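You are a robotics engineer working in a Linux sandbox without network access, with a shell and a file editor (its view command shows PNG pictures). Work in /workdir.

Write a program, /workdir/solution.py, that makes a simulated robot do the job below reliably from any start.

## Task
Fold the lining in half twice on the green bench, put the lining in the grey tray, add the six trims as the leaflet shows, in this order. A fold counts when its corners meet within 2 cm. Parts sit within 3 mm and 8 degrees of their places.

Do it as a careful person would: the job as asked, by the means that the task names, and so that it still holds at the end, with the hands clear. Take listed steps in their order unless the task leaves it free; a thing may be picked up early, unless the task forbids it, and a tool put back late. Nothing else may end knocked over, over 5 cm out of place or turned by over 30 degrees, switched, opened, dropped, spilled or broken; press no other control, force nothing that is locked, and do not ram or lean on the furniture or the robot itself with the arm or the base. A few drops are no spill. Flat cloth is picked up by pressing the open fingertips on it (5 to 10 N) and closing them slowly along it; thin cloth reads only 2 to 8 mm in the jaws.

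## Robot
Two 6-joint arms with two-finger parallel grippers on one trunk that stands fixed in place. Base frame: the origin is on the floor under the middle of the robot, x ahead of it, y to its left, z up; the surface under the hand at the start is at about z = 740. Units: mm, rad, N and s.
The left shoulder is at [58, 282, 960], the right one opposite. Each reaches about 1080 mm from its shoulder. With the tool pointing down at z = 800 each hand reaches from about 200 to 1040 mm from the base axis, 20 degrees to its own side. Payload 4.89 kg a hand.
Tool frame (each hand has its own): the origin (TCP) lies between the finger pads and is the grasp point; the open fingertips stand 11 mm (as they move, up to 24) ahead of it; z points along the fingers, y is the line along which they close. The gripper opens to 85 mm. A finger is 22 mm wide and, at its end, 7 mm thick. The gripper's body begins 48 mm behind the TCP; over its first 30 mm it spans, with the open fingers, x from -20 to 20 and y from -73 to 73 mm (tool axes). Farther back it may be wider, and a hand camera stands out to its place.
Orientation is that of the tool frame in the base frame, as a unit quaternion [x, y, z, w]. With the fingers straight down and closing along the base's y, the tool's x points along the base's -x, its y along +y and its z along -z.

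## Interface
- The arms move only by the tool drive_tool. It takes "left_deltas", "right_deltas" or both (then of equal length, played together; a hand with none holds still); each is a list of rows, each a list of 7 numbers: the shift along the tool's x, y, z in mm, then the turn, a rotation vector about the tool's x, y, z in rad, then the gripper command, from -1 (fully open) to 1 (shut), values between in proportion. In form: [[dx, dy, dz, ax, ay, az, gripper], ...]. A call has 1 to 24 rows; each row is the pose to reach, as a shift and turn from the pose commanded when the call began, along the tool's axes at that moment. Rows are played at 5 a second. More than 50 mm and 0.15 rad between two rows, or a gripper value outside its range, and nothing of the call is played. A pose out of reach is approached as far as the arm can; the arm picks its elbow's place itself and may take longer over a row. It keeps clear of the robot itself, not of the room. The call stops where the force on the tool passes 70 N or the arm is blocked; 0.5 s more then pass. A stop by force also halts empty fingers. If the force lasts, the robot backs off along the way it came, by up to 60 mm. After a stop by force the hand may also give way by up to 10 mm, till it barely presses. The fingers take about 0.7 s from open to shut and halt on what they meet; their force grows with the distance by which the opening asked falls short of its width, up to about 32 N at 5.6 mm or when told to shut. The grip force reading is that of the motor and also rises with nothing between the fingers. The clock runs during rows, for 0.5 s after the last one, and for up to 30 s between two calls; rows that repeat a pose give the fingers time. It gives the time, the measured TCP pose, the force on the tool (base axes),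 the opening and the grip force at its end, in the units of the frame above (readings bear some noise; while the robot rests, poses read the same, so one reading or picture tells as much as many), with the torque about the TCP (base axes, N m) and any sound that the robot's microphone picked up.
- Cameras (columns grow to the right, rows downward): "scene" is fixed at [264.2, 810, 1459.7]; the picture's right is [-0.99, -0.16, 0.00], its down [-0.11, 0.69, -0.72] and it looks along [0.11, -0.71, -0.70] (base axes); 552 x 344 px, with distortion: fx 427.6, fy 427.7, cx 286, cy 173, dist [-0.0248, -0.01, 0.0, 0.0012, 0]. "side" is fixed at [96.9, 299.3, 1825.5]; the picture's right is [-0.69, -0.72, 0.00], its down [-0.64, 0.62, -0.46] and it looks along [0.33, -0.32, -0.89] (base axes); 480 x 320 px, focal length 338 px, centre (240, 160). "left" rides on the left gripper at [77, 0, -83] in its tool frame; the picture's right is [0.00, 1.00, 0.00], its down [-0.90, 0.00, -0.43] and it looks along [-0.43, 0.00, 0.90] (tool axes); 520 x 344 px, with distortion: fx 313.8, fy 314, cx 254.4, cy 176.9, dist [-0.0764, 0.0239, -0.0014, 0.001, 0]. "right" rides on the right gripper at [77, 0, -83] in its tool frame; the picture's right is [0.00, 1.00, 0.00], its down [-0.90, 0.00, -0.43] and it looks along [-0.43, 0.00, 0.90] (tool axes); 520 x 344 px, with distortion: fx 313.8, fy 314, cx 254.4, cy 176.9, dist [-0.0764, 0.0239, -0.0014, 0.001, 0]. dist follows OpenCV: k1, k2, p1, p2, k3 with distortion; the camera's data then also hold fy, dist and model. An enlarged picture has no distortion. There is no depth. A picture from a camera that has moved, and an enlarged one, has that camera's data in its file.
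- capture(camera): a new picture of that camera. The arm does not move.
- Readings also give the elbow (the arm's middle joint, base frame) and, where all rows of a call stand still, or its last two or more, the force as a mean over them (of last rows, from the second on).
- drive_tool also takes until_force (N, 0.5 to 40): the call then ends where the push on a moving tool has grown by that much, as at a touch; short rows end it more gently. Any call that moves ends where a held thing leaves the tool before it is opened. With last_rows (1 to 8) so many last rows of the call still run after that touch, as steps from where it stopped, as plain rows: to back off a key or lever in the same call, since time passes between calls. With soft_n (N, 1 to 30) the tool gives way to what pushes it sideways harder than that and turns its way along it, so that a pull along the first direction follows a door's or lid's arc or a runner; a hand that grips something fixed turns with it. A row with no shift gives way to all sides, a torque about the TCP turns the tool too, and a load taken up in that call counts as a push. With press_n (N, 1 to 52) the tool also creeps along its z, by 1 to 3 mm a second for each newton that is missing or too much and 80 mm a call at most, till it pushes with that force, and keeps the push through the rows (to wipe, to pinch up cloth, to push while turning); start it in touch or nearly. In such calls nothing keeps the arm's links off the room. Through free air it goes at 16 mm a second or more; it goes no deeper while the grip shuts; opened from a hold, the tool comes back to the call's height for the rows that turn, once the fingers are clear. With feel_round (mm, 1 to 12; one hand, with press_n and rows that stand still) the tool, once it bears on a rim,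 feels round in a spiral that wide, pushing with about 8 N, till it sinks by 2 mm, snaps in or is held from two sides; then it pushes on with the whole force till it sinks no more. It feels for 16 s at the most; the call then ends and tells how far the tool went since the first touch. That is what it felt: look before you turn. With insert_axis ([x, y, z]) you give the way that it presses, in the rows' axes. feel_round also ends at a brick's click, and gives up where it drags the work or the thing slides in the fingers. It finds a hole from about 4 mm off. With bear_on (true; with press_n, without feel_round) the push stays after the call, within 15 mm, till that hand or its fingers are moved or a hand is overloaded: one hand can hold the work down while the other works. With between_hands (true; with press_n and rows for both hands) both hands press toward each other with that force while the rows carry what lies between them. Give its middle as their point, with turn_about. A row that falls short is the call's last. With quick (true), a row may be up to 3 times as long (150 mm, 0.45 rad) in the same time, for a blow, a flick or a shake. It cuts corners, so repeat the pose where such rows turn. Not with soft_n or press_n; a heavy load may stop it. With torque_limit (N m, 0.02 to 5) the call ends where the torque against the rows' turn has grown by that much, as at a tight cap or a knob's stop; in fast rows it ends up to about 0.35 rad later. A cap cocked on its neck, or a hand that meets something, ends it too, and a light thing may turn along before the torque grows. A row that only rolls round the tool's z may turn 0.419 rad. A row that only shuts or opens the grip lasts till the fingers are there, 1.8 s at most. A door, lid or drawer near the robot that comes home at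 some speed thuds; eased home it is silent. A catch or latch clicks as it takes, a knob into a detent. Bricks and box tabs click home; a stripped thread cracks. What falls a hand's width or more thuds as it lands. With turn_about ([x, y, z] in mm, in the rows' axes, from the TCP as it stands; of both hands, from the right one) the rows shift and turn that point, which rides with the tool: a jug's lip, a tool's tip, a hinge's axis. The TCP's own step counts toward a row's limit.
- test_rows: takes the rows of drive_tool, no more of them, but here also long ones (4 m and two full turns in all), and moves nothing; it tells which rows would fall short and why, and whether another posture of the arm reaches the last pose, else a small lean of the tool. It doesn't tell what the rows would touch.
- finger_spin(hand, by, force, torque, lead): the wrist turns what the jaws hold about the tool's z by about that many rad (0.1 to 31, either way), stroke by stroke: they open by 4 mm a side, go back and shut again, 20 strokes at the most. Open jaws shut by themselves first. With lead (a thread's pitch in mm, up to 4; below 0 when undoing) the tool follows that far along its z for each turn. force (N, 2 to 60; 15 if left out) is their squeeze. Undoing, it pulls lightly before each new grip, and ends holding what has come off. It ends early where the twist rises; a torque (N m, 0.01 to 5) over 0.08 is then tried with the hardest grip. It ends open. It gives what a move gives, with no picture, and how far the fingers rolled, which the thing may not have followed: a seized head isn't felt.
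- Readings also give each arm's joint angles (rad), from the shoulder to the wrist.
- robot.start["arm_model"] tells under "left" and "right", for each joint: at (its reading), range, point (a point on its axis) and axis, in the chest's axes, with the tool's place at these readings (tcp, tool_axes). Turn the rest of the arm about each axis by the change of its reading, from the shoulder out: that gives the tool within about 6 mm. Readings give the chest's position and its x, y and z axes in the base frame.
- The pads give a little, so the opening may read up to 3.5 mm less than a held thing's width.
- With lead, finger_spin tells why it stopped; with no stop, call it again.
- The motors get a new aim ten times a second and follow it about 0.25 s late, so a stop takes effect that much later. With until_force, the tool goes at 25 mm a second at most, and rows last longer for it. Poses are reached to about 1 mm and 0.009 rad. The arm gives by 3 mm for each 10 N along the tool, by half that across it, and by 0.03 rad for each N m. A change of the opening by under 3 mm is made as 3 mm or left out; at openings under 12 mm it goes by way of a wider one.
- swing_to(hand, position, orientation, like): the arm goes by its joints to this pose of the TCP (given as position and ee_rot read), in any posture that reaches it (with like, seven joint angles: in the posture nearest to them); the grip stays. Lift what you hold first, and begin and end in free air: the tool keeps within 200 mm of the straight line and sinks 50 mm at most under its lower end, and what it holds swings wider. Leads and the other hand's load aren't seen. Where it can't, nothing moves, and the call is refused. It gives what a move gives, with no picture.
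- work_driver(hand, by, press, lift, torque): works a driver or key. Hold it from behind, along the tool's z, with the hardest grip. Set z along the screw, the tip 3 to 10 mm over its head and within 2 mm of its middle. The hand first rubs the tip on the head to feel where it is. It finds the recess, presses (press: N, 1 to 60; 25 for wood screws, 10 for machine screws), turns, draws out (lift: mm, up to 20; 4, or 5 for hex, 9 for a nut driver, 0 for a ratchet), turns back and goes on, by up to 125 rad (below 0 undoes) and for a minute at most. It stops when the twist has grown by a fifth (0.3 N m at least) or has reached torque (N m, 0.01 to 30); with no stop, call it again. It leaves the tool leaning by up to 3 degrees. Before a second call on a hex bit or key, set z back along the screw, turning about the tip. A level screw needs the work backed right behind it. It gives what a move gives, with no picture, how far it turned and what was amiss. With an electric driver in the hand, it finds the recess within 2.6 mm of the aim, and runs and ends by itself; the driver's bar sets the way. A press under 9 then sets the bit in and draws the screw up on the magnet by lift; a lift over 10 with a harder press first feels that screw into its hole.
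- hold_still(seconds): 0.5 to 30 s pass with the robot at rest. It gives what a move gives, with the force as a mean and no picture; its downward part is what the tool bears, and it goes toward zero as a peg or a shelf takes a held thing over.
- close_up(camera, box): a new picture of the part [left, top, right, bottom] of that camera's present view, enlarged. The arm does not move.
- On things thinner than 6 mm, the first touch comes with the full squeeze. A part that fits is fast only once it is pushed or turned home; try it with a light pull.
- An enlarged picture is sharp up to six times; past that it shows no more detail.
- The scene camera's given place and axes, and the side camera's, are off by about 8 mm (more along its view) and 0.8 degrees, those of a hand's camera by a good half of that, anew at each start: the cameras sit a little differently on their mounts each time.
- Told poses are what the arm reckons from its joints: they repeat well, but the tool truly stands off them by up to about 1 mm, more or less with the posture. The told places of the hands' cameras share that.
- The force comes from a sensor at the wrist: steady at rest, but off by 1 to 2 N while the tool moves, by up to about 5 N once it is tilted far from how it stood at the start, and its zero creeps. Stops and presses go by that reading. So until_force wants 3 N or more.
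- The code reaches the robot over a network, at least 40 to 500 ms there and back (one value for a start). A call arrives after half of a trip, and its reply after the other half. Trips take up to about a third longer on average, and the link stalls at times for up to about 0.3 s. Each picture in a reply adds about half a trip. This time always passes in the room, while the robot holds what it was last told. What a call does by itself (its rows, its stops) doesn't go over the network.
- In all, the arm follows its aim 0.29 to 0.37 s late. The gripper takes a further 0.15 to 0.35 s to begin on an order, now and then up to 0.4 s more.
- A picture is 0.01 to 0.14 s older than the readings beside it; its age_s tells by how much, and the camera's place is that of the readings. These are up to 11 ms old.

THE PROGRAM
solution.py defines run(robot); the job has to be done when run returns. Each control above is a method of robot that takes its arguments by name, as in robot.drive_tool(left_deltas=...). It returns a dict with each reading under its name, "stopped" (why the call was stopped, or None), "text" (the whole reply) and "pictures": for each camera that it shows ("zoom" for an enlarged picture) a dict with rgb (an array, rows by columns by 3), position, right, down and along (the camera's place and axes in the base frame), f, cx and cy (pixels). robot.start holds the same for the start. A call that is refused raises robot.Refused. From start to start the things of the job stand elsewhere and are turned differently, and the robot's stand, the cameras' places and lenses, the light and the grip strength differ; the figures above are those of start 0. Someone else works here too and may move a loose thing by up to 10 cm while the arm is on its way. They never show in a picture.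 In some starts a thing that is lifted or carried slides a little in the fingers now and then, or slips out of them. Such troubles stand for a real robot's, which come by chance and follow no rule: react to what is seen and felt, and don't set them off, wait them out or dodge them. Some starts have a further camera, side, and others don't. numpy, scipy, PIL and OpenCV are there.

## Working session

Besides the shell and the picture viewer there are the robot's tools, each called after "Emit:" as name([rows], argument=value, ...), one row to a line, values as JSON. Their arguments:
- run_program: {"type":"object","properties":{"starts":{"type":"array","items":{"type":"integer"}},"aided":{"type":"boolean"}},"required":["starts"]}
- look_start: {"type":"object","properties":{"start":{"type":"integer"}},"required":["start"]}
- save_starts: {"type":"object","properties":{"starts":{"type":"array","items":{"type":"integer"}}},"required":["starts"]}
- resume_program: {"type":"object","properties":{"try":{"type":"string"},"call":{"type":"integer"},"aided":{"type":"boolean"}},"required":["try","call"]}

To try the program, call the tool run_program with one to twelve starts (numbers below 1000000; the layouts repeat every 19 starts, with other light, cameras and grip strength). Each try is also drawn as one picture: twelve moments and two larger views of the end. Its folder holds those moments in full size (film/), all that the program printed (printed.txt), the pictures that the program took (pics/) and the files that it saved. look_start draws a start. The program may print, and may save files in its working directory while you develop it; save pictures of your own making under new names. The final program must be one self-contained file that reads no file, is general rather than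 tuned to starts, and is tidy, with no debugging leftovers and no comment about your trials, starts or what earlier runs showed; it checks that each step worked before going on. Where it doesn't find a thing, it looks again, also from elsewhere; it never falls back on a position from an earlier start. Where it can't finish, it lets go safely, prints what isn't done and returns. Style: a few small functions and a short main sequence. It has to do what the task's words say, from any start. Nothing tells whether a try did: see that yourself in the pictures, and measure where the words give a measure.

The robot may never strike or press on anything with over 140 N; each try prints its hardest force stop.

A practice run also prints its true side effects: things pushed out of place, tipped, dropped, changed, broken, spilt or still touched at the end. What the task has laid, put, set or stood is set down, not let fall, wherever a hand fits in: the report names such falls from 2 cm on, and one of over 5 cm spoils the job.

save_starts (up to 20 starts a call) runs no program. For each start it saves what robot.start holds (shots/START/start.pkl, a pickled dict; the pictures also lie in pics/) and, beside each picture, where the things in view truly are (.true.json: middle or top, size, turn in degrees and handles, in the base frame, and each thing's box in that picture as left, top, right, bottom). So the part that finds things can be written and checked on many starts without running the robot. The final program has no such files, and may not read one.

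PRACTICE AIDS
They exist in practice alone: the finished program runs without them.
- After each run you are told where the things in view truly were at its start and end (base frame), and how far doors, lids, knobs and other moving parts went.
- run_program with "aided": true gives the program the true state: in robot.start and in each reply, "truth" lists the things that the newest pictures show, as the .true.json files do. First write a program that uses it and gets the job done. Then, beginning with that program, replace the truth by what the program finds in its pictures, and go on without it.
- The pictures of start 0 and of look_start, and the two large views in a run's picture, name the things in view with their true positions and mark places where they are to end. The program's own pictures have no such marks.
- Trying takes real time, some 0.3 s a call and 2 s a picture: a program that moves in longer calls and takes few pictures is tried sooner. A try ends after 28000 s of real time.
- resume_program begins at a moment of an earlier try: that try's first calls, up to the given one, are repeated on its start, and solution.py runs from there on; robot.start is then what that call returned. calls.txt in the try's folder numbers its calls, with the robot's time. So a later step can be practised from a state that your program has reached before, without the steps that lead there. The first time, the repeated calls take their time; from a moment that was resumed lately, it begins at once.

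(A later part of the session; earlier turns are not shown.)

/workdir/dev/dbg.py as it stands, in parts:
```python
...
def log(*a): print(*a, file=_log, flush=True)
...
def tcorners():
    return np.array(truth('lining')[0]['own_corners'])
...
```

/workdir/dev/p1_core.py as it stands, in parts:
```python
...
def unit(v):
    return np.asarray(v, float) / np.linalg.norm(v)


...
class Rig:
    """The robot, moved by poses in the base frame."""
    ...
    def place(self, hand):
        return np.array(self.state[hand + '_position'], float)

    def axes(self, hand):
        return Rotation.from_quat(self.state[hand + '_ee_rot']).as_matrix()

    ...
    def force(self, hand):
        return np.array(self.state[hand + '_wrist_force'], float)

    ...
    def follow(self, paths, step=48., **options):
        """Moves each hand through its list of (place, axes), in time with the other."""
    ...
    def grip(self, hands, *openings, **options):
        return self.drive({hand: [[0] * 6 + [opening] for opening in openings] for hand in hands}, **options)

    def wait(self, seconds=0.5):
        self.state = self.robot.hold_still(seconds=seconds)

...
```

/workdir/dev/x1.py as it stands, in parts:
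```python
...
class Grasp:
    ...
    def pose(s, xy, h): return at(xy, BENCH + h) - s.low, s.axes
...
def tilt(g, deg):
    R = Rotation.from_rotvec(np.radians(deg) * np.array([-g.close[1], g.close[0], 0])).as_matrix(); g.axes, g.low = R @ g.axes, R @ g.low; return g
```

```bash
cd /workdir
grep -n pinch2 runs/024_start171/log.txt | cut -c1-60; sed -n 48,56p runs/024_start171/calls.txt | cut -c1-150; grep -h "REL press" runs/020*/log.txt
cat > dev/e20.py <<'E'

def run(robot):
    rig = Rig(robot)
    np.set_printoptions(precision=3)
    c = tcorners()[:, :2]; l, r = (c[1] + c[2]) / 2, (c[0] + c[3]) / 2
    across = unit(l - r); way = np.array([across[1], -across[0]]); m = (l + r) / 2
    H = 'right'; rig.opening[H] = 48
    for lean in (15, 0):
      for t in (-2, -1, 0, 1, 2):
        g = tilt(Grasp(m + way * 20, across, -way * lean), t)
        rig.follow({H: [g.pose(g.xy, 30), g.pose(g.xy, 6)]}); rig.wait()
        T0, F0 = np.array(rig.state[H + '_ft_torque']), rig.force(H)
        out = []
        for F in (8, 16):
            rig.grip([H], *[48] * 9, press_n=F)
            A = rig.axes(H)
            out.append((A.T @ (np.array(rig.state[H + '_ft_torque']) - T0), A.T @ (rig.force(H) - F0), np.degrees(A[2, 1])))
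        log('T', lean, t, T0, *[f'| T{a} F{b.round(1)} tilt {c_:.2f}' for a, b, c_ in out])
        if t in (-2, 2):
            rig.grip([H], *[48] * 12, press_n=16, soft_n=3); A = rig.axes(H)
            log('  soft', A.T @ (np.array(rig.state[H + '_ft_torque']) - T0), (A.T @ (rig.force(H) - F0)).round(1), np.degrees(A[2, 1]), rig.place(H))
        rig.follow({H: [g.pose(g.xy, 30)]})
    log(rig.state['text'])
E
dev/mk x1 x2 e20
```

```text
8:[37-41 s3 t94 r195] pinch2  {'left': "Grasp{'xy': '[401. -
12:[58-62 s7 t147 r382] pinch2  {'right': "Grasp{'xy': '[ 36
19:[82-86 s14 t187 r487] pinch2  {'right': "Grasp{'xy': '[ 4
48 105.8 s capture
49 108.1 s drive_tool
50 109.8 s drive_tool
51 111.5 s drive_tool
52 113.0 s drive_tool
53 114.6 s drive_tool
54 117.9 s drive_tool
55 121.0 s drive_tool
56 122.0 s hold_still
REL press 45.961580468514896 [ 547.7 -166.4  762.2] [-0.04, 0.3, 0.05] [-1.2 -1.  10.7]
REL press 47.245285842734994 [ 537.7 -139.1  763.2] [-0.07, 0.19, 0.06] [-0.8 -0.8  8.9]
REL press 50.963911364083415 [ 540.1 -165.7  761.9] [-0.03, 0.42, 0.02] [-0.5 -0.8 11. ]
REL press 54.40537285679504 [ 534.9 -143.2  760.1] [0.02, 0.17, -0.03] [-0.8 -1.5 14. ]
REL press 47.99193625905955 [ 541.9 -168.2  761.8] [-0.09, 0.3, 0.07] [0.4 0.1 9.2]
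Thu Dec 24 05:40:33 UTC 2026
```

```bash
cd /workdir; ls; cat dev/e20.py; cat dev/x1.py; cat dev/x2.py
```

```text
__pycache__
dev
pics
runs
shots
solution.py
start0
tmp

def run(robot):
    rig = Rig(robot)
    np.set_printoptions(precision=3)
    c = tcorners()[:, :2]; l, r = (c[1] + c[2]) / 2, (c[0] + c[3]) / 2
    across = unit(l - r); way = np.array([across[1], -across[0]]); m = (l + r) / 2
    H = 'right'; rig.opening[H] = 48
    for lean in (15, 0):
      for t in (-2, -1, 0, 1, 2):
        g = tilt(Grasp(m + way * 20, across, -way * lean), t)
        rig.follow({H: [g.pose(g.xy, 30), g.pose(g.xy, 6)]}); rig.wait()
        T0, F0 = np.array(rig.state[H + '_ft_torque']), rig.force(H)
        out = []
        for F in (8, 16):
            rig.grip([H], *[48] * 9, press_n=F)
            A = rig.axes(H)
            out.append((A.T @ (np.array(rig.state[H + '_ft_torque']) - T0), A.T @ (rig.force(H) - F0), np.degrees(A[2, 1])))
        log('T', lean, t, T0, *[f'| T{a} F{b.round(1)} tilt {c_:.2f}' for a, b, c_ in out])
        if t in (-2, 2):
            rig.grip([H], *[48] * 12, press_n=16, soft_n=3); A = rig.axes(H)
            log('  soft', A.T @ (np.array(rig.state[H + '_ft_torque']) - T0), (A.T @ (rig.force(H) - F0)).round(1), np.degrees(A[2, 1]), rig.place(H))
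        rig.follow({H: [g.pose(g.xy, 30)]})
    log(rig.state['text'])
SIDE = 310.
class Grasp0:
    def __init__(s, hand, corner, towards, v, side=13.):
        s.edge, s.close = sorted(corner.edges, key=lambda e: -e @ towards)
        inward = unit(s.edge - (s.edge @ s.close) * s.close)
        s.held = corner.place + s.close * v['D'] + inward * side
        s.xy = s.held - s.close * v['opening'] / 2
        s.yaw = half_turn(heading(s.close) - 90, -60 if hand == 'left' else 60)
        s.axes = tool(s.yaw)
def pinch0(rig, grasps, opening):
    rig.opening.update({hand: opening for hand in grasps})
    rig.follow({hand: [(at(g.xy, 900), g.axes), (at(g.xy, BENCH + 28), g.axes)] for hand, g in grasps.items()})
    rig.grip(grasps, *[opening] * 5, press_n=7)
    ops = [*np.linspace(opening, 0, 12)[1:], 0, 0, 0]
    lag = [opening] + ops[:-1]
    rig.drive({h: [[*(g.axes.T @ at(g.close, 0)) * (opening - l) / 2, 0, 0, 0, o] for o, l in zip(ops, lag)] for h, g in grasps.items()}, press_n=7)
    rig.grip(grasps, 0, 0)
    return all(rig.gap(hand) > 0.8 for hand in grasps)
def release(rig, hands):
    rig.grip(hands, *np.linspace(8, 80, 5), 80, 80)
    rig.follow({hand: [(rig.place(hand) + [0, 0, 80], None)] for hand in hands}, step=25)
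def tip_pose(hand, tip, yaw, trail=0.):
    """fingertips at tip; trail>0: wrist towards -x"""
    for t in np.arange(trail, -40, -1.):
        axes = Rotation.from_euler('y', -t, degrees=True).as_matrix() @ tool(yaw)
        place = tip - axes[:, 2] * 25
        if np.linalg.norm((place - axes[:, 2] * 242)[:2] - SHOULDER[hand]) > np.interp(place[2], [850, 1090], [290, 180]): break
    return place, axes
def lay2(rig, site, left, right, v):
    across = unit(left.place - right.place)
    G = {'left': Grasp0('left', left, -across, v), 'right': Grasp0('right', right, across, v)}
    rig.follow({hand: [(at(g.xy, TRAVEL), g.axes)] for hand, g in G.items()})
    if not pinch0(rig, G, v['opening']):
        release(rig, HANDS); raise Failed('pinch')
    sides = {'left': np.array([0., 1.]), 'right': np.array([0., -1.])}
    yaw = {h: half_turn(90, G[h].yaw + (heading(-sides[h]) - heading(G[h].edge) + 180) % 360 - 180) for h in HANDS}
    log('yaws', yaw, {h: G[h].yaw for h in HANDS})
    width = min(np.linalg.norm(G['left'].held - G['right'].held), SIDE - 70)
    high = BENCH + SIDE - v['D'] + 25
    x0 = site[0] - 175
    P = lambda h, x, z, w, t=0: tip_pose(h, at([x, site[1]] + sides[h] * w / 2, z), yaw[h], t)
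    rig.follow({h: [(at(G[h].held, 900), None), P(h, x0 + 80, high, width)] for h in HANDS}, step=30)
    rig.follow({h: [(P(h, x0 + 80, high, SIDE + 10)[0], None)] for h in HANDS}, step=5, until_force=3)
    width = rig.place('left')[1] - rig.place('right')[1] - 4
    log('width', width, st(rig))
    xe = site[0] + SIDE / 2 - 40
    rig.follow({h: [P(h, x0, high, width)] for h in HANDS}, step=15)
    rig.wait(1.5)
    rig.follow({h: [P(h, x0 + 10, high - 25, width), P(h, xe - 60, BENCH + 30, width), P(h, xe, BENCH + 10, width)] for h in HANDS}, step=15)
    log('laid', st(rig))
    release(rig, HANDS)
def nearest(lining, xy):
    return min(lining.corners(), key=lambda c: np.linalg.norm(c.place - xy[:2]))

class Grasp:
    def __init__(s, xy, close, lean=(0, 0), yaw0=0., shift=0.):
        s.xy, s.close, s.shift = np.array(xy, float), unit(close), shift
        lean = np.radians(lean)
        s.axes = Rotation.from_rotvec([-lean[1], lean[0], 0]).as_matrix() @ tool(half_turn(heading(close) - 90, yaw0))
        s.low = s.axes[:, 2] * 25 - s.axes[:, 0] * 10 * np.clip(s.axes[2, 0] * 10, -1, 1)
    def pose(s, xy, h): return at(xy, BENCH + h) - s.low, s.axes
def pinch2(rig, grasps, opening, F=7, rate=4):
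    rig.opening.update({hand: opening for hand in grasps})
    rig.follow({hand: [g.pose(g.xy, 130), g.pose(g.xy, 8)] for hand, g in grasps.items()})
    rig.grip(grasps, *[opening] * 6, press_n=F)
    ops = [*np.linspace(opening, 0, min(int(opening / rate), 21) + 1)[1:], 0, 0, 0]
    lag = [opening] + ops[:-1]
    rig.drive({h: [[*(g.axes.T @ at(g.close, 0)) * g.shift * (opening - l) / 2, 0, 0, 0, o] for o, l in zip(ops, lag)] for h, g in grasps.items()}, press_n=F)
    rig.grip(grasps, 0, 0)
    return all(rig.gap(hand) > 0.8 for hand in grasps)

def errs(tag):
    c = tcorners(); tlog(tag); log('ERR all', [int(np.linalg.norm(c[i] - c[j])) for i in range(4) for j in range(i)])
def leaned(g, xy, h, way, trail):
    R = Rotation.from_rotvec(np.radians(trail) * np.array([-way[1], way[0], 0])).as_matrix()
    return at(xy, BENCH + h) - R @ g.low, R @ g.axes
def drape(rig, G, ends, way, length, drag=45, h1=12, trail=0., first=0.2, peek=False):
    high = length + 20
    S = {h: ends[h] - way * (length + drag) for h in G}
    rig.follow({h: [g.pose(g.xy, high)] for h, g in G.items()}, step=15)
    rig.follow({h: [g.pose(S[h], high)] for h, g in G.items()}, step=15)
    rig.wait(1.5)
    if peek: rig.look('right'); tlog('HANG')
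    rig.follow({h: [leaned(g, S[h] + way * drag * first, high - 25, way, trail * .2), leaned(g, ends[h] - way * 45, 30, way, trail), leaned(g, ends[h], h1 + trail / 5, way, trail)] for h, g in G.items()}, step=15)
    if peek: rig.look('right'); tlog('DOWN')
    release(rig, list(G))
def to_fold1(rig, site, end=95, mid=154, skew=0):
    v = dict(D=36, opening=42)
    L = find_lining(rig, np.array([420., -340.]))
    c = tcorners(); a, b = nearest(L, c[2]), nearest(L, c[3]); a.place, b.place = c[2][:2], c[3][:2]
    lay2(rig, site, a, b, v)
    find_lining(rig, site); tlog('LAID')
    c = tcorners()[:, :2]
    across = unit(c[1] - c[0]); G = {}
    for h, n, f, s in (('left', c[1], c[2], -1), ('right', c[0], c[3], 1)):
        d = unit(f - n); G[h] = Grasp(n + d * (mid + s * skew) + across * s * 13, d, yaw0=60 * s)
    rig.follow({h: [g.pose(g.xy, 300)] for h, g in G.items()})
    if not pinch2(rig, G, 42): release(rig, HANDS); raise Failed('pinch')
    way = np.array([across[1], -across[0]])
    drape(rig, G, {h: G[h].xy + way * end for h in G}, way, 135)
    L = find_lining(rig, site + [30, 0]); errs('FOLD1')
    return L
trace(state=('pinch2',))
def rel(tag):
    c = tcorners(); log('REL', tag, [[int(x) for x in p] for p in c - c.mean(0)], 'at', c.mean(0).astype(int), 'spread', int(max(np.linalg.norm(a - b) for a in c for b in c)))
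def reachable(hand, place, axes):
    tip = place + axes[:, 2] * 25
    for t in np.arange(0, 45, 1.):
        a = Rotation.from_euler('y', t, degrees=True).as_matrix() @ axes
        p = tip - a[:, 2] * 25
        if np.linalg.norm((p - a[:, 2] * 242)[:2] - SHOULDER[hand]) > np.interp(p[2], [850, 1090], [290, 180]): break
    return p, a
def edge_grasp(held, inward, opening, lean=(0, 0), yaw0=0.):
    g = Grasp(held - inward * opening / 2, inward, lean, yaw0, shift=1); g.held = held
    return g
def sfold(rig, G, line, d, D, find, k=22, drag=40, apex=75, h1=10):
    """line[h]: where that hand's track crosses the bottom edge's final place"""
    L = SIDE - D
    P = lambda h, u, z: reachable(h, *G[h].pose(line[h] + d * u, z))
    rig.follow({h: [g.pose(g.held, 25), g.pose(g.held - d * 80, 170), P(h, 100, L + 25)] for h, g in G.items()}, step=20)
    rig.wait(1.5); rig.look('right'); tlog('HANG')
    rig.follow({h: [P(h, 85, L - 8), P(h, -10, L - 28), P(h, -120, L - 110), P(h, -165, L - 165)] for h in G}, step=12)
    for h in G: rig.look(h)
    tlog('HALF'); log('HALF', st(rig))
    line = find(line)
    rig.follow({h: [P(h, -k - 100, apex + 10), P(h, -k - 30, apex * .6), P(h, -k, h1)] for h in G}, step=12)
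    release(rig, list(G))
def rot2(v, deg):
    c, s = np.cos(np.radians(deg)), np.sin(np.radians(deg)); return np.array([c * v[0] - s * v[1], s * v[0] + c * v[1]])
def turned(g, deg):
    import copy; n = copy.copy(g); R = Rotation.from_euler('z', deg, degrees=True).as_matrix(); n.axes, n.low = R @ g.axes, R @ g.low; return n
def to_strip(rig, site, direct, crease):
    L = find_lining(rig, np.array([420., -340.]))
    c = tcorners(); a, b = nearest(L, c[2]), nearest(L, c[3]); a.place, b.place = c[2][:2], c[3][:2]
    lay2(rig, site, a, b, dict(D=36, opening=42))
    find_lining(rig, site)
    c = tcorners()[:, :2]; G = {}
    if direct:
        way = unit(c[2] - c[1] + c[3] - c[0])
        G = {'left': Grasp((c[2] + c[3]) / 2 - way * 13, c[2] - c[3]), 'right': Grasp((c[0] + c[1]) / 2 + way * 13, c[1] - c[0])}
    else:
        across = unit(c[1] - c[0])
        for h, n, f, s in (('left', c[1], c[2], -1), ('right', c[0], c[3], 1)):
            d = unit(f - n); G[h] = Grasp(n + d * 155 + across * s * 13, d, yaw0=60 * s)
    rig.follow({h: [g.pose(g.xy, 300)] for h, g in G.items()})
    if not pinch2(rig, G, 42): release(rig, HANDS); raise Failed('pinch')
    half = (G['left'].xy - G['right'].xy) / 2; mid = G['right'].xy + half; turn = -heading(half)
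    S = {'left': 1, 'right': -1}
    P = lambda h, m, z, k=1: reachable(h, *turned(G[h], turn * k).pose(m + S[h] * rot2(half, turn * k), z))
    start = crease - [0, 180]
    rig.follow({h: [P(h, mid, 155, 0)] + [P(h, mid + (start - mid) * k, 155, k) for k in (.2, .4, .6, .8, 1)] for h in G}, step=15)
    rig.wait(1.5)
    rig.follow({h: [P(h, start + [0, 9], 130), P(h, crease - [0, 45], 30), P(h, crease, 12)] for h in G}, step=15)
    release(rig, HANDS)
    L = find_lining(rig, crease - [0, 60]); errs('FOLD1')
    return L
def tilt(g, deg):
    R = Rotation.from_rotvec(np.radians(deg) * np.array([-g.close[1], g.close[0], 0])).as_matrix(); g.axes, g.low = R @ g.axes, R @ g.low; return g

def drape2(rig, G, ends, way, length, v, drag=45, first=0.2):
    high = length + 20; trail = v['trail']; h1 = v.get('h1', 12)
    S = {h: ends[h] - way * (length + drag) for h in G}
    rig.follow({h: [g.pose(g.xy, high)] for h, g in G.items()}, step=15)
    rig.follow({h: [g.pose(S[h], high)] for h, g in G.items()}, step=15)
    if v.get('stretch'):
        out = unit(rig.place('left') - rig.place('right')); w0 = np.linalg.norm(rig.place('left') - rig.place('right'))
        rig.follow({h: [(rig.place(h) + out * s * 10, None)] for h, s in (('left', 1), ('right', -1))}, step=2, until_force=3)
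        more = np.linalg.norm(rig.place('left') - rig.place('right')) - w0; log('REL stretch', more, st(rig))
        for h, s in (('left', 1), ('right', -1)):
            S[h] = S[h] + out[:2] * s * (more / 2 - 1); ends[h] = ends[h] + out[:2] * s * (more / 2 - 1)
    rig.wait(1.5)
    rig.look('right'); rig.look('left'); rel('HANG')
    rig.follow({h: [leaned(g, S[h] + way * drag * first, high - 25, way, trail * .2), leaned(g, ends[h] - way * 45, 30, way, trail), leaned(g, ends[h], h1 + trail / 8, way, trail)] for h, g in G.items()}, step=15)
    rig.look('right'); rel('DOWN')
    if not trail and not v['sweep']: return release(rig, list(G))
    rig.grip(G, 8, 14, 20, 20, 20)
    if v['sweep']:
        rig.follow({h: [leaned(g, ends[h] + way * 10, v['sweep'] + trail / 6, way, trail), leaned(g, ends[h] + way * 50, v['sweep'] + trail / 6, way, trail)] for h, g in G.items()}, step=6)
    else:
        rig.follow({h: [(rig.place(h) - rig.axes(h)[:, 2] * 40, None)] for h in G}, step=8)
    rig.follow({h: [(rig.place(h) + [0, 0, 100], None)] for h in G}, step=25)
def laid(rig, site):
    L = find_lining(rig, np.array([420., -340.]))
    c = tcorners(); a, b = nearest(L, c[2]), nearest(L, c[3]); a.place, b.place = c[2][:2], c[3][:2]
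    lay2(rig, site, a, b, dict(D=36, opening=42))
    find_lining(rig, site); tlog('LAID')
def fold1(rig, site, v, end=95):
    c = tcorners()[:, :2]
    across = unit(c[1] - c[0]); G = {}
    for h, n, f, s in (('left', c[1], c[2], -1), ('right', c[0], c[3], 1)):
        d = unit(f - n); G[h] = Grasp(n + d * 155 + across * s * 13, d, yaw0=60 * s)
    rig.follow({h: [g.pose(g.xy, 300)] for h, g in G.items()})
    if not pinch2(rig, G, 42): release(rig, HANDS); raise Failed('pinch')
    way = np.array([across[1], -across[0]])
    drape2(rig, G, {h: G[h].xy + way * end for h in G}, way, 135, v)
    L = find_lining(rig, site + [30, 0]); c = tcorners()
    log('REL F1 bottom-top', c[2] - c[1], c[3] - c[0], 'top', truth('lining')[0]['top_z'])
    return L
def lens():
    c = tcorners(); return np.array([np.linalg.norm(c[0] - c[1]), np.linalg.norm(c[2] - c[3])])
def iron(rig):
    c = tcorners()[:, :2]; e = unit(c[2] - c[3]); back = np.array([-e[1], e[0]])
    G = {'left': Grasp(c[2] - e * 40 + back * 17, e), 'right': Grasp(c[3] + e * 40 + back * 17, e)}
    rig.opening.update({h: 55 for h in HANDS})
    rig.follow({h: [g.pose(g.xy, 300), g.pose(g.xy, 40)] for h, g in G.items()})
    rig.follow({h: [g.pose(g.xy, 3)] for h, g in G.items()}, step=6)
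    rig.grip(G, *[55] * 6, press_n=5)
    rig.follow({h: [g.pose(g.xy, 60), g.pose(g.xy + (e * 170 if h == 'left' else e * 115), 100)] for h, g in G.items()})
    g = G['right']; rig.follow({'right': [g.pose(g.xy + e * 115, 30), g.pose(g.xy + e * 115, 3)]}, step=10)
    rig.grip(['right'], *[55] * 6, press_n=5)
    rig.follow({'right': [g.pose(g.xy + e * 115, 60)]})
def sweep(rig, G, ends, way, h=7, run=50):
    rig.grip(G, 8, 14, 20, 20, 20)
    rig.follow({k: [g.pose(ends[k] + way * 10, h), g.pose(ends[k] + way * run, h)] for k, g in G.items()}, step=6)
    rig.follow({k: [(rig.place(k) + [0, 0, 100], None)] for k in G}, step=25)
def look_tray(rig):
    park(rig, 'right'); rig.look_at('left', np.array([400., 170, 746]), 400)
```

```bash
cd /workdir; cat dev/p1_core.py; cat dev/dbg.py
```

```text
"""Spreads the lining, folds it twice, lays it in the tray and adds the six trims.

Lengths are in mm, in the base frame. Everything is found with the two hand cameras.
"""
import cv2
import numpy as np
from scipy import ndimage
from scipy.optimize import least_squares
from scipy.spatial.transform import Rotation

HANDS = ('left', 'right')
SHOULDER = {'left': np.array([60., 420.]), 'right': np.array([60., -420.])}
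REACH = 880.            # from a shoulder's axis, with the tool pointing down
BENCH = 740.
TRAVEL = 1080.          # tool height that clears everything on the bench
OPEN = 85.
CAMERA_AT = np.array([77., 0., -83.])
CAMERA_AXIS = np.array([-0.4305, 0., 0.9026])
CAMERA_TILT = 25.5


class Failed(Exception):
    """A step could not be done."""


# ---------------------------------------------------------------- geometry

def unit(v):
    return np.asarray(v, float) / np.linalg.norm(v)


def at(xy, z):
    return np.array([xy[0], xy[1], z], float)


def heading(v):
    return np.degrees(np.arctan2(v[1], v[0]))


def bearing(degrees):
    return np.array([np.cos(np.radians(degrees)), np.sin(np.radians(degrees))])


def half_turn(degrees, around=0.):
    """The angle, give or take half turns, that lies nearest to `around`."""
    return (degrees - around + 90) % 180 - 90 + around


def tool(yaw=0., lean=0.):
    """Tool axes: fingers down, leaning away from the camera's side by `lean`, turned by `yaw`."""
    return Rotation.from_euler('yz', [180 - lean, yaw], degrees=True).as_matrix()


# ---------------------------------------------------------------- cameras

class View:
    """A picture with its camera; `fix` corrects the camera's place on its mount."""

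    def __init__(self, picture, fix=np.zeros(6)):
        told = np.array([picture['right'], picture['down'], picture['along']]).T
        self.picture, self.rgb = picture, picture['rgb']
        self.place = picture['position'] + told @ fix[:3]
        self.axes = told @ Rotation.from_rotvec(fix[3:]).as_matrix()
        self.lens = np.array([[picture['f'], 0, picture['cx']],
                              [0, picture.get('fy', picture['f']), picture['cy']], [0, 0, 1]])
        self.dist = np.array(picture.get('dist', np.zeros(5)), float)

    def rays(self, pixels):
        flat = cv2.undistortPoints(np.reshape(pixels, (-1, 1, 2)).astype(float), self.lens, self.dist)[:, 0]
        rays = np.c_[flat, np.ones(len(flat))] @ self.axes.T
        return rays / np.linalg.norm(rays, axis=1, keepdims=True)

    def points(self, pixels, z):
        rays = self.rays(pixels)
        return self.place + rays * (z - self.place[2]) / rays[:, 2:]

    def pixels(self, points):
        seen = (np.asarray(points, float) - self.place) @ self.axes
        depth = np.maximum(seen[..., 2], 1.)
        x, y = seen[..., 0] / depth, seen[..., 1] / depth
        k1, k2, p1, p2, k3 = self.dist
        r2 = np.minimum(x * x + y * y, 2.)
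        gain = 1 + r2 * (k1 + r2 * (k2 + r2 * k3))
        bent = np.stack([x * gain + 2 * p1 * x * y + p2 * (r2 + 2 * x * x),
                         y * gain + 2 * p2 * x * y + p1 * (r2 + 2 * y * y)], -1)
        return bent * np.diag(self.lens)[:2] + self.lens[:2, 2]

    def plan(self, origin, size, z, cell=1.):
        """The picture laid on the level z: rows run along x and columns along y from `origin`."""
        x, y = np.meshgrid(*(o + np.arange(0, s, cell) for o, s in zip(origin, size)), indexing='ij')
        uv = self.pixels(np.stack([x, y, np.full_like(x, z)], -1)).astype(np.float32)
        return cv2.remap(self.rgb, uv[..., 0], uv[..., 1], cv2.INTER_CUBIC)


def feature_tracks(pictures):
    """Rows of (track, picture, column, row) for the features that three pictures or more share."""
    beside_fingers = np.full(pictures[0]['rgb'].shape[:2], 255, np.uint8)
    beside_fingers[215:, :165] = beside_fingers[215:, 345:] = 0
    sift = cv2.SIFT_create(contrastThreshold=0.02, enable_precise_upscale=True)
    found = [sift.detectAndCompute(cv2.cvtColor(p['rgb'], cv2.COLOR_RGB2GRAY), beside_fingers) for p in pictures]
    tracks = {}
    for i, (spots, marks) in enumerate(found):
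        for j, (other_spots, other_marks) in enumerate(found):
            if i != j and min(len(spots), len(other_spots)) > 2:
                for best, second in cv2.BFMatcher().knnMatch(marks, other_marks, 2):
                    if best.distance < 0.75 * second.distance:
                        track = tracks.setdefault((i, best.queryIdx), [(i, *spots[best.queryIdx].pt)])
                        track.append((j, *other_spots[best.trainIdx].pt))
    return np.array([(n, *sight) for n, track in enumerate(tracks.values()) if len(track) > 2 for sight in track])


def mount_error(pictures):
    """The shift and turn of a hand camera that make the rays to shared features meet."""
    scale = np.array([5, 5, 5, .01, .01, .01])

    def misses(x, sights):
        track = sights[:, 0].astype(int)
        rays, places = np.zeros((2, len(sights), 3))
        for j in np.unique(sights[:, 1]).astype(int):
            view, mine = View(pictures[j], x * scale), sights[:, 1] == j
            rays[mine], places[mine] = view.rays(sights[mine, 2:]), view.place
        across = np.eye(3) - rays[:, :, None] * rays[:, None]
        a, b = np.zeros((track.max() + 1, 3, 3)) + 1e-9 * np.eye(3), np.zeros((track.max() + 1, 3, 1))
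        np.add.at(a, track, across)
        np.add.at(b, track, across @ places[:, :, None])
        towards = np.linalg.solve(a, b)[track, :, 0] - places
        return pictures[0]['f'] * np.cross(rays, towards / np.linalg.norm(towards, axis=1, keepdims=True))

    sights, x = feature_tracks(pictures), np.zeros(6)
    for gate in (12, 3, 1.2):
        if len(sights) < 100:
            return None
        kept = sights[~np.isin(sights[:, 0], sights[np.linalg.norm(misses(x, sights), axis=1) > gate, 0])]
        if len(kept) < 100:
            return None
        x = least_squares(lambda v: np.r_[misses(v, kept).ravel(), v], x, loss='soft_l1', f_scale=gate / 4).x
    return x * scale


# ---------------------------------------------------------------- motion

class Rig:
    """The robot, moved by poses in the base frame."""

    def __init__(self, robot):
        self.robot, self.state = robot, robot.start
        self.opening = {hand: OPEN for hand in HANDS}
        self.fix = {hand: np.zeros(6) for hand in HANDS}

    def place(self, hand):
        return np.array(self.state[hand + '_position'], float)

    def axes(self, hand):
        return Rotation.from_quat(self.state[hand + '_ee_rot']).as_matrix()

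    def gap(self, hand):
        return self.state[hand + '_finger_gap']

    def force(self, hand):
        return np.array(self.state[hand + '_wrist_force'], float)

    def drive(self, rows, **options):
        """Plays rows of (shift, turn, opening in mm) for each hand; tells why it stopped, if it did."""
        deltas = {hand + '_deltas': [[*map(float, row[:6]), float(np.clip(1 - 2 * row[6] / OPEN, -1, 1))] for row in r]
                  for hand, r in rows.items()}
        self.state = self.robot.drive_tool(**deltas, **options)
        self.opening.update({hand: r[-1][6] for hand, r in rows.items()})
        return self.state['stopped']

    def follow(self, paths, step=48., **options):
        """Moves each hand through its list of (place, axes), in time with the other."""
        poses = {hand: [(self.place(hand), self.axes(hand))] for hand in paths}
        for goals in zip(*paths.values()):
            legs = {}
            for hand, (place, axes) in zip(paths, goals):
                start, turned = poses[hand][-1]
                turn = np.zeros(3) if axes is None else Rotation.from_matrix(turned.T @ axes).as_rotvec()
                legs[hand] = start, turned, place - start, turn
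            count = int(max(max(np.linalg.norm(shift) / step, np.linalg.norm(turn) / 0.14)
                            for _, _, shift, turn in legs.values())) + 1
            for hand, (start, turned, shift, turn) in legs.items():
                poses[hand] += [(start + shift * k, turned @ Rotation.from_rotvec(turn * k).as_matrix())
                                for k in np.arange(1, count + 1) / count]
        for first in range(0, len(poses[hand]) - 1, 24):
            rows = {}
            for hand, track in poses.items():
                origin, frame = track[first]
                rows[hand] = [[*frame.T @ (place - origin), *Rotation.from_matrix(frame.T @ axes).as_rotvec(),
                               self.opening[hand]] for place, axes in track[first + 1:first + 25]]
            if self.drive(rows, **options):
                break
        return self.state['stopped']

    def go(self, hand, place, axes=None, **options):
        return self.follow({hand: [(place, axes)]}, **options)

    def grip(self, hands, *openings, **options):
        return self.drive({hand: [[0] * 6 + [opening] for opening in openings] for hand in hands}, **options)

    def wait(self, seconds=0.5):
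        self.state = self.robot.hold_still(seconds=seconds)

    def look(self, hand, box=None):
        if box is None:
            return View(self.robot.capture(camera=hand)['pictures'][hand], self.fix[hand])
        return View(self.robot.close_up(camera=hand, box=box)['pictures']['zoom'], self.fix[hand])

    def look_at(self, hand, target, distance, yaw=0., slant=0.):
        """A picture of `target` from that far; the camera's axis is `slant` off the vertical."""
        axes = tool(yaw, slant - CAMERA_TILT)
        self.opening[hand] = OPEN
        self.go(hand, target - axes @ (CAMERA_AXIS * distance + CAMERA_AT), axes)
        self.wait()
        return self.look(hand)


import pickle, time, functools, os
np.set_printoptions(precision=1, suppress=True, linewidth=200)
_log = open('log.txt', 'a'); _t0 = time.time(); _n = [0]; _calls = [0]; _rig = [None]
def log(*a): print(*a, file=_log, flush=True)
def truth(name, state=None):
    return [t for t in (state or _last[0]).get('truth') or [] if t['name'] == name]
_last = [{}]
def st(rig, hands=HANDS):
    return ' '.join(f"{h[0]}{rig.place(h)} F{rig.force(h)} g{rig.gap(h)}/{rig.state[h + '_grip_force']}" for h in hands)
class _Robot:
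    def __init__(s, r): s._r = r; s.start = _last[0] = r.start; s.Refused = r.Refused
    def __getattr__(s, k):
        def f(**kw):
            _calls[0] += 1
            r = getattr(s._r, k)(**kw)
            if r.get('truth'): _last[0] = r
            if k in ('capture', 'close_up'):
                _n[0] += 1
                cam = kw['camera']
                pickle.dump({'r': r, 'fix': _rig[0].fix.get(cam) if _rig[0] else None, 'hand': cam}, open(f's{_n[0]:03d}_{cam[0]}.pkl', 'wb'))
                cv2.imwrite(f's{_n[0]:03d}_{cam[0]}.png', next(iter(r['pictures'].values()))['rgb'][:, :, ::-1])
            elif k != 'test_rows':
                extra = [l for l in r['text'].split('\n') if not any(w in l for w in ('_position', '_ee_rot', '_force', '_torque', '_gap', 'joint', 'elbow', 'chest', 'clock', 'mean force', 'stops so far', 'hardest press'))]
                extra = [l[:260] for l in extra + [l for l in r['text'].split('\n') if 'short' in l or 'reach' in l or 'other arm' in l] if 'stopped in' not in l]
                if r.get('stopped') or extra: log(f"    !call {_calls[0]} {k} {[(a, b) for a, b in kw.items() if 'deltas' not in a]} stopped={str(r.get('stopped'))[:75]} {extra}")
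            return r
        return f
_init = Rig.__init__
def _rinit(s, robot):
    _init(s, _Robot(robot)); _rig[0] = s
Rig.__init__ = _rinit
def _short(a):
    if isinstance(a, (Rig, Bench)): return ''
    if isinstance(a, Corner): return f'C{a.place} d{a.doubt:.1f}'
    if isinstance(a, Lining):
        t = truth('lining')
        return f"L area {a.area / 9e4:.2f} c{a.centre} {[_short(c) for c in a.corners()[:4]]}" + (f" TRUE {[[int(x) for x in c] for c in t[0]['own_corners']]} open {t[0]['lies_open']}" if t else '')
    if isinstance(a, dict): return str({k: _short(v) for k, v in a.items()})
    if isinstance(a, (tuple, list)): return '(' + ' '.join(_short(v) for v in a) + ')'
    if isinstance(a, np.ndarray) and a.size > 6: return ''
    if isinstance(a, float): return f'{a:.1f}'
    if hasattr(a, '__dict__'): return type(a).__name__ + str({k: _short(v) for k, v in a.__dict__.items() if isinstance(v, (float, int, str, np.ndarray)) and np.size(v) < 7})
    return str(a)
def trace(*names, state=()):
    for name in names + tuple(state):
        def wrap(f, name=name):
            def g(*a, **k):
                c = _calls[0]
                try: r = f(*a, **k)
                except Failed as e: log(f'{name} FAILED {e}'); raise
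                rig = _rig[0]
                log(f"[{c}-{_calls[0]} s{_n[0]} t{rig.state['clock']:.0f} r{time.time() - _t0:.0f}] {name} {' '.join(_short(x) for x in a)} {_short(k) if k else ''} -> {_short(r) if r is not None else ''}", st(rig) if name in state else '')
                return r
            return g
        if name in globals(): globals()[name] = wrap(globals()[name])
def keep(rig, bench, **more):
    pickle.dump(dict(fix=rig.fix, bench=bench.__dict__, **more), open('keep.pkl', 'wb'))
def restore(rig, run):
    import glob
    k = pickle.load(open(glob.glob(f'/workdir/runs/{run}/keep.pkl')[0], 'rb'))
    rig.fix = k['fix']; b = Bench.__new__(Bench); b.__dict__.update(k['bench'])
    for h in HANDS: rig.opening[h] = 0. if rig.state[h + '_grip_force'] > 8 else rig.gap(h)
    return b
def variant(table, name):
    import fcntl
    with open(f'/workdir/tmp/count_{name}', 'a+') as f:
        fcntl.flock(f, fcntl.LOCK_EX); f.seek(0); n = len(f.read()); f.write('x')
    v = table[n % len(table)]; log('VARIANT', n, v); return v
def tcorners():
    return np.array(truth('lining')[0]['own_corners'])
def tlog(tag):
    t = truth('lining')[0]; c = tcorners()
    log(tag, [[int(x) for x in p] for p in c], 'sides', [int(np.linalg.norm(c[i] - c[i - 1])) for i in range(4)], 'open', t['lies_open'], 'top', t['top_z'], {k: v for k, v in t.items() if k not in ('name', 'centre', 'corners', 'top_z', 'own_corners', 'lies_open', 'box')})
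```

Emit:
resume_program(try="024_start171", call=57, aided=true)

```text
start 171: the program ran to its end; ended at 217 s after 54 calls; force stops 0; side effects: none; picture: runs/025_start171/film.png
truly, at the start (base frame, mm): lining middle [407.0, -355.0, 753.0], its own corners [[380.0, -401.0, 741.0], [317.0, -346.0, 741.0], [361.0, -203.0, 741.0], [522.0, -417.0, 741.0]], 38% lying open; green bench top [620.0, 125.0, 740.0], turned 90.0 degrees; grey tray top [360.0, 170.0, 746.0], turned -90.0 degrees; small webbing roll middle [540.0, 433.0, 761.0], turned -9.0 degrees; small thread cone middle [466.0, 446.0, 788.0], turned -84.0 degrees; zip tape roll middle [418.0, 368.0, 764.0], turned -84.0 degrees; wound bobbin middle [406.0, 421.0, 755.0], turned 35.0 degrees; wound bobbin middle [357.0, 361.0, 755.0], turned -50.0 degrees; strap buckle middle [247.0, 392.0, 755.0], turned 75.0 degrees; tray leaflet middle [690.0, -10.0, 873.0], turned -90.0 degrees; trims board middle [400.0, 401.0, 747.0], turned -84.0 degrees; grey tray middle [420.0, 170.0, 774.0], turned -90.0 degrees
truly, at the end (base frame, mm): lining middle [418.0, -166.0, 741.0], its own corners [[345.0, -321.0, 742.0], [340.0, -19.0, 745.0], [341.0, -14.0, 744.0], [344.0, -317.0, 741.0]], 49% lying open; green bench top [620.0, 125.0, 740.0], turned 90.0 degrees; grey tray top [360.0, 170.0, 746.0], turned -90.0 degrees; small webbing roll middle [540.0, 433.0, 761.0], turned -9.0 degrees; small thread cone middle [466.0, 446.0, 788.0], turned -84.0 degrees; zip tape roll middle [418.0, 368.0, 764.0], turned -84.0 degrees; wound bobbin middle [406.0, 421.0, 755.0], turned 35.0 degrees; wound bobbin middle [357.0, 361.0, 755.0], turned -50.0 degrees; strap buckle middle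 [247.0, 392.0, 755.0], turned 75.0 degrees; trims board middle [400.0, 401.0, 747.0], turned -84.0 degrees; grey tray middle [420.0, 170.0, 774.0], turned -90.0 degrees; tray leaflet middle [690.0, -10.0, 873.0], turned -90.0 degrees
```

```bash
cd /workdir; ls runs | tail -3; cat runs/025*/log.txt | cut -c1-260
```

```text
024_start76
024_start95
025_start171
T 15 -2 [-0.1  -0.14  0.  ] | T[ 0.213  0.071 -0.013] F[-0.6 -1.1 -7.2] tilt 1.64 | T[ 0.122  0.203 -0.078] F[ -3.7  -2.7 -15.9] tilt 1.76
  soft [-0.104  0.241 -0.026] [ -2.6  -2.1 -16.9] 1.972004666672187 [ 371.7 -167.3  764.1]
    !call 6 drive_tool [] stopped=stopped in row 1 (right hand): the held thing left the tool; the commanded  []
T 15 -1 [-0.11 -0.07  0.  ] | T[0.075 0.04  0.011] F[ 0.  -0.6 -7.6] tilt 0.83 | T[ 0.253  0.103 -0.015] F[ -1.   -1.3 -15.8] tilt 0.59
T 15 0 [-0.07 -0.13  0.  ] | T[ 0.259  0.154 -0.028] F[-1.7 -0.3 -8.3] tilt -0.23 | T[ 0.136  0.272 -0.057] F[ -2.8  -1.4 -17.5] tilt -0.01
    !call 16 drive_tool [] stopped=stopped in row 1 (right hand): the held thing left the tool; the commanded  []
T 15 1 [-0.06 -0.03  0.  ] | T[ 0.124  0.002 -0.002] F[ 0.   0.  -8.5] tilt -0.93 | T[ 0.132  0.083 -0.006] F[ -1.1  -0.4 -14.3] tilt -1.04
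T 15 2 [ 0.02 -0.1   0.02] | T[-0.107  0.059  0.028] F[-0.6  1.5 -7.7] tilt -1.45 | T[0.05  0.102 0.035] F[ -3.1   1.4 -15.8] tilt -1.78
  soft [0.041 0.092 0.038] [ -3.    1.3 -15.7] -1.7796691044384938 [ 371.8 -166.5  763.3]
    !call 27 drive_tool [] stopped=stopped in row 1 (right hand): the held thing left the tool; the commanded  []
T 0 -2 [-0.08 -0.18  0.01] | T[0.108 0.141 0.034] F[ 0.1 -1.8 -9.3] tilt 1.38 | T[0.338 0.193 0.053] F[  1.1  -3.3 -15.5] tilt 1.15
  soft [-0.051  0.18  -0.01 ] [  1.1  -0.5 -17.5] 0.11733553765929672 [ 364.7 -168.4  762.7]
    !call 33 drive_tool [] stopped=stopped in row 1 (right hand): the held thing left the tool; the commanded  []
T 0 -1 [-0.01 -0.07  0.01] | T[0.27  0.004 0.05 ] F[ 1.9 -0.1 -9.5] tilt 0.57 | T[0.389 0.067 0.051] F[  3.6  -0.7 -17.4] tilt 0.57
T 0 0 [-0.12 -0.12  0.  ] | T[-0.093  0.158 -0.001] F[ 1.4 -1.6 -8.6] tilt -0.11 | T[-0.084  0.199  0.01 ] F[  1.   -1.  -14.2] tilt 0.00
T 0 1 [-0.19 -0.07  0.  ] | T[-0.379 -0.037 -0.021] F[ 1.4 -0.4 -8.9] tilt -0.69 | T[-0.41   0.002 -0.032] F[  3.4   0.5 -17.2] tilt -0.57
T 0 2 [-0.04 -0.08 -0.01] | T[-0.222  0.075 -0.012] F[ 0.1  0.8 -8.1] tilt -1.60 | T[-0.103  0.139  0.016] F[ -0.3   2.4 -16.4] tilt -1.72
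  soft [-0.082  0.109  0.017] [ -0.2   2.1 -16.4] -1.833876418220511 [ 364.7 -166.2  762.3]
    !call 54 drive_tool [] stopped=stopped in row 1 (right hand): the held thing left the tool; the commanded  []
clock: 216.9
left_position: [449.7, 380.2, 1080.1]
left_ee_rot: [0.001, 1.0, -0.001, -0.001]
left_wrist_force: [0.0, 0.0, 0.0]
left_ft_torque: [-0.01, 0.01, 0.0]
left_finger_gap: 20.0
left_grip_force: 0.0
left_joint angles: [-0.248, -0.288, 0.0, 1.974, 1.684, 1.569, -0.25]
left_elbow: [-55.0, 384.2, 1367.1]
right_position: [363.6, -168.0, 788.0]
right_ee_rot: [-0.005, 1.0, -0.019, -0.002]
right_wrist_force: [-1.0, 0.7, -1.3]
right_ft_torque: [-0.13, -0.14, -0.02]
right_finger_gap: 47.5
right_grip_force: 0.0
right_joint angles: [0.368, 0.213, 0.0, 2.428, 2.623, 1.604, 0.358]
right_elbow: [141.1, -381.1, 1375.1]
right joints allow a turn about the tool's z of: [2.618, -3.316]
chest position: [0.0, -0.1, 959.9]
chest axes: [[1.0, 0.0, 0.0], [0.0, 1.0, 0.0], [0.0, 0.0, 1.0]]
stopped in row 1 (right hand): the held thing left the tool; the commanded pose is now the measured one
```

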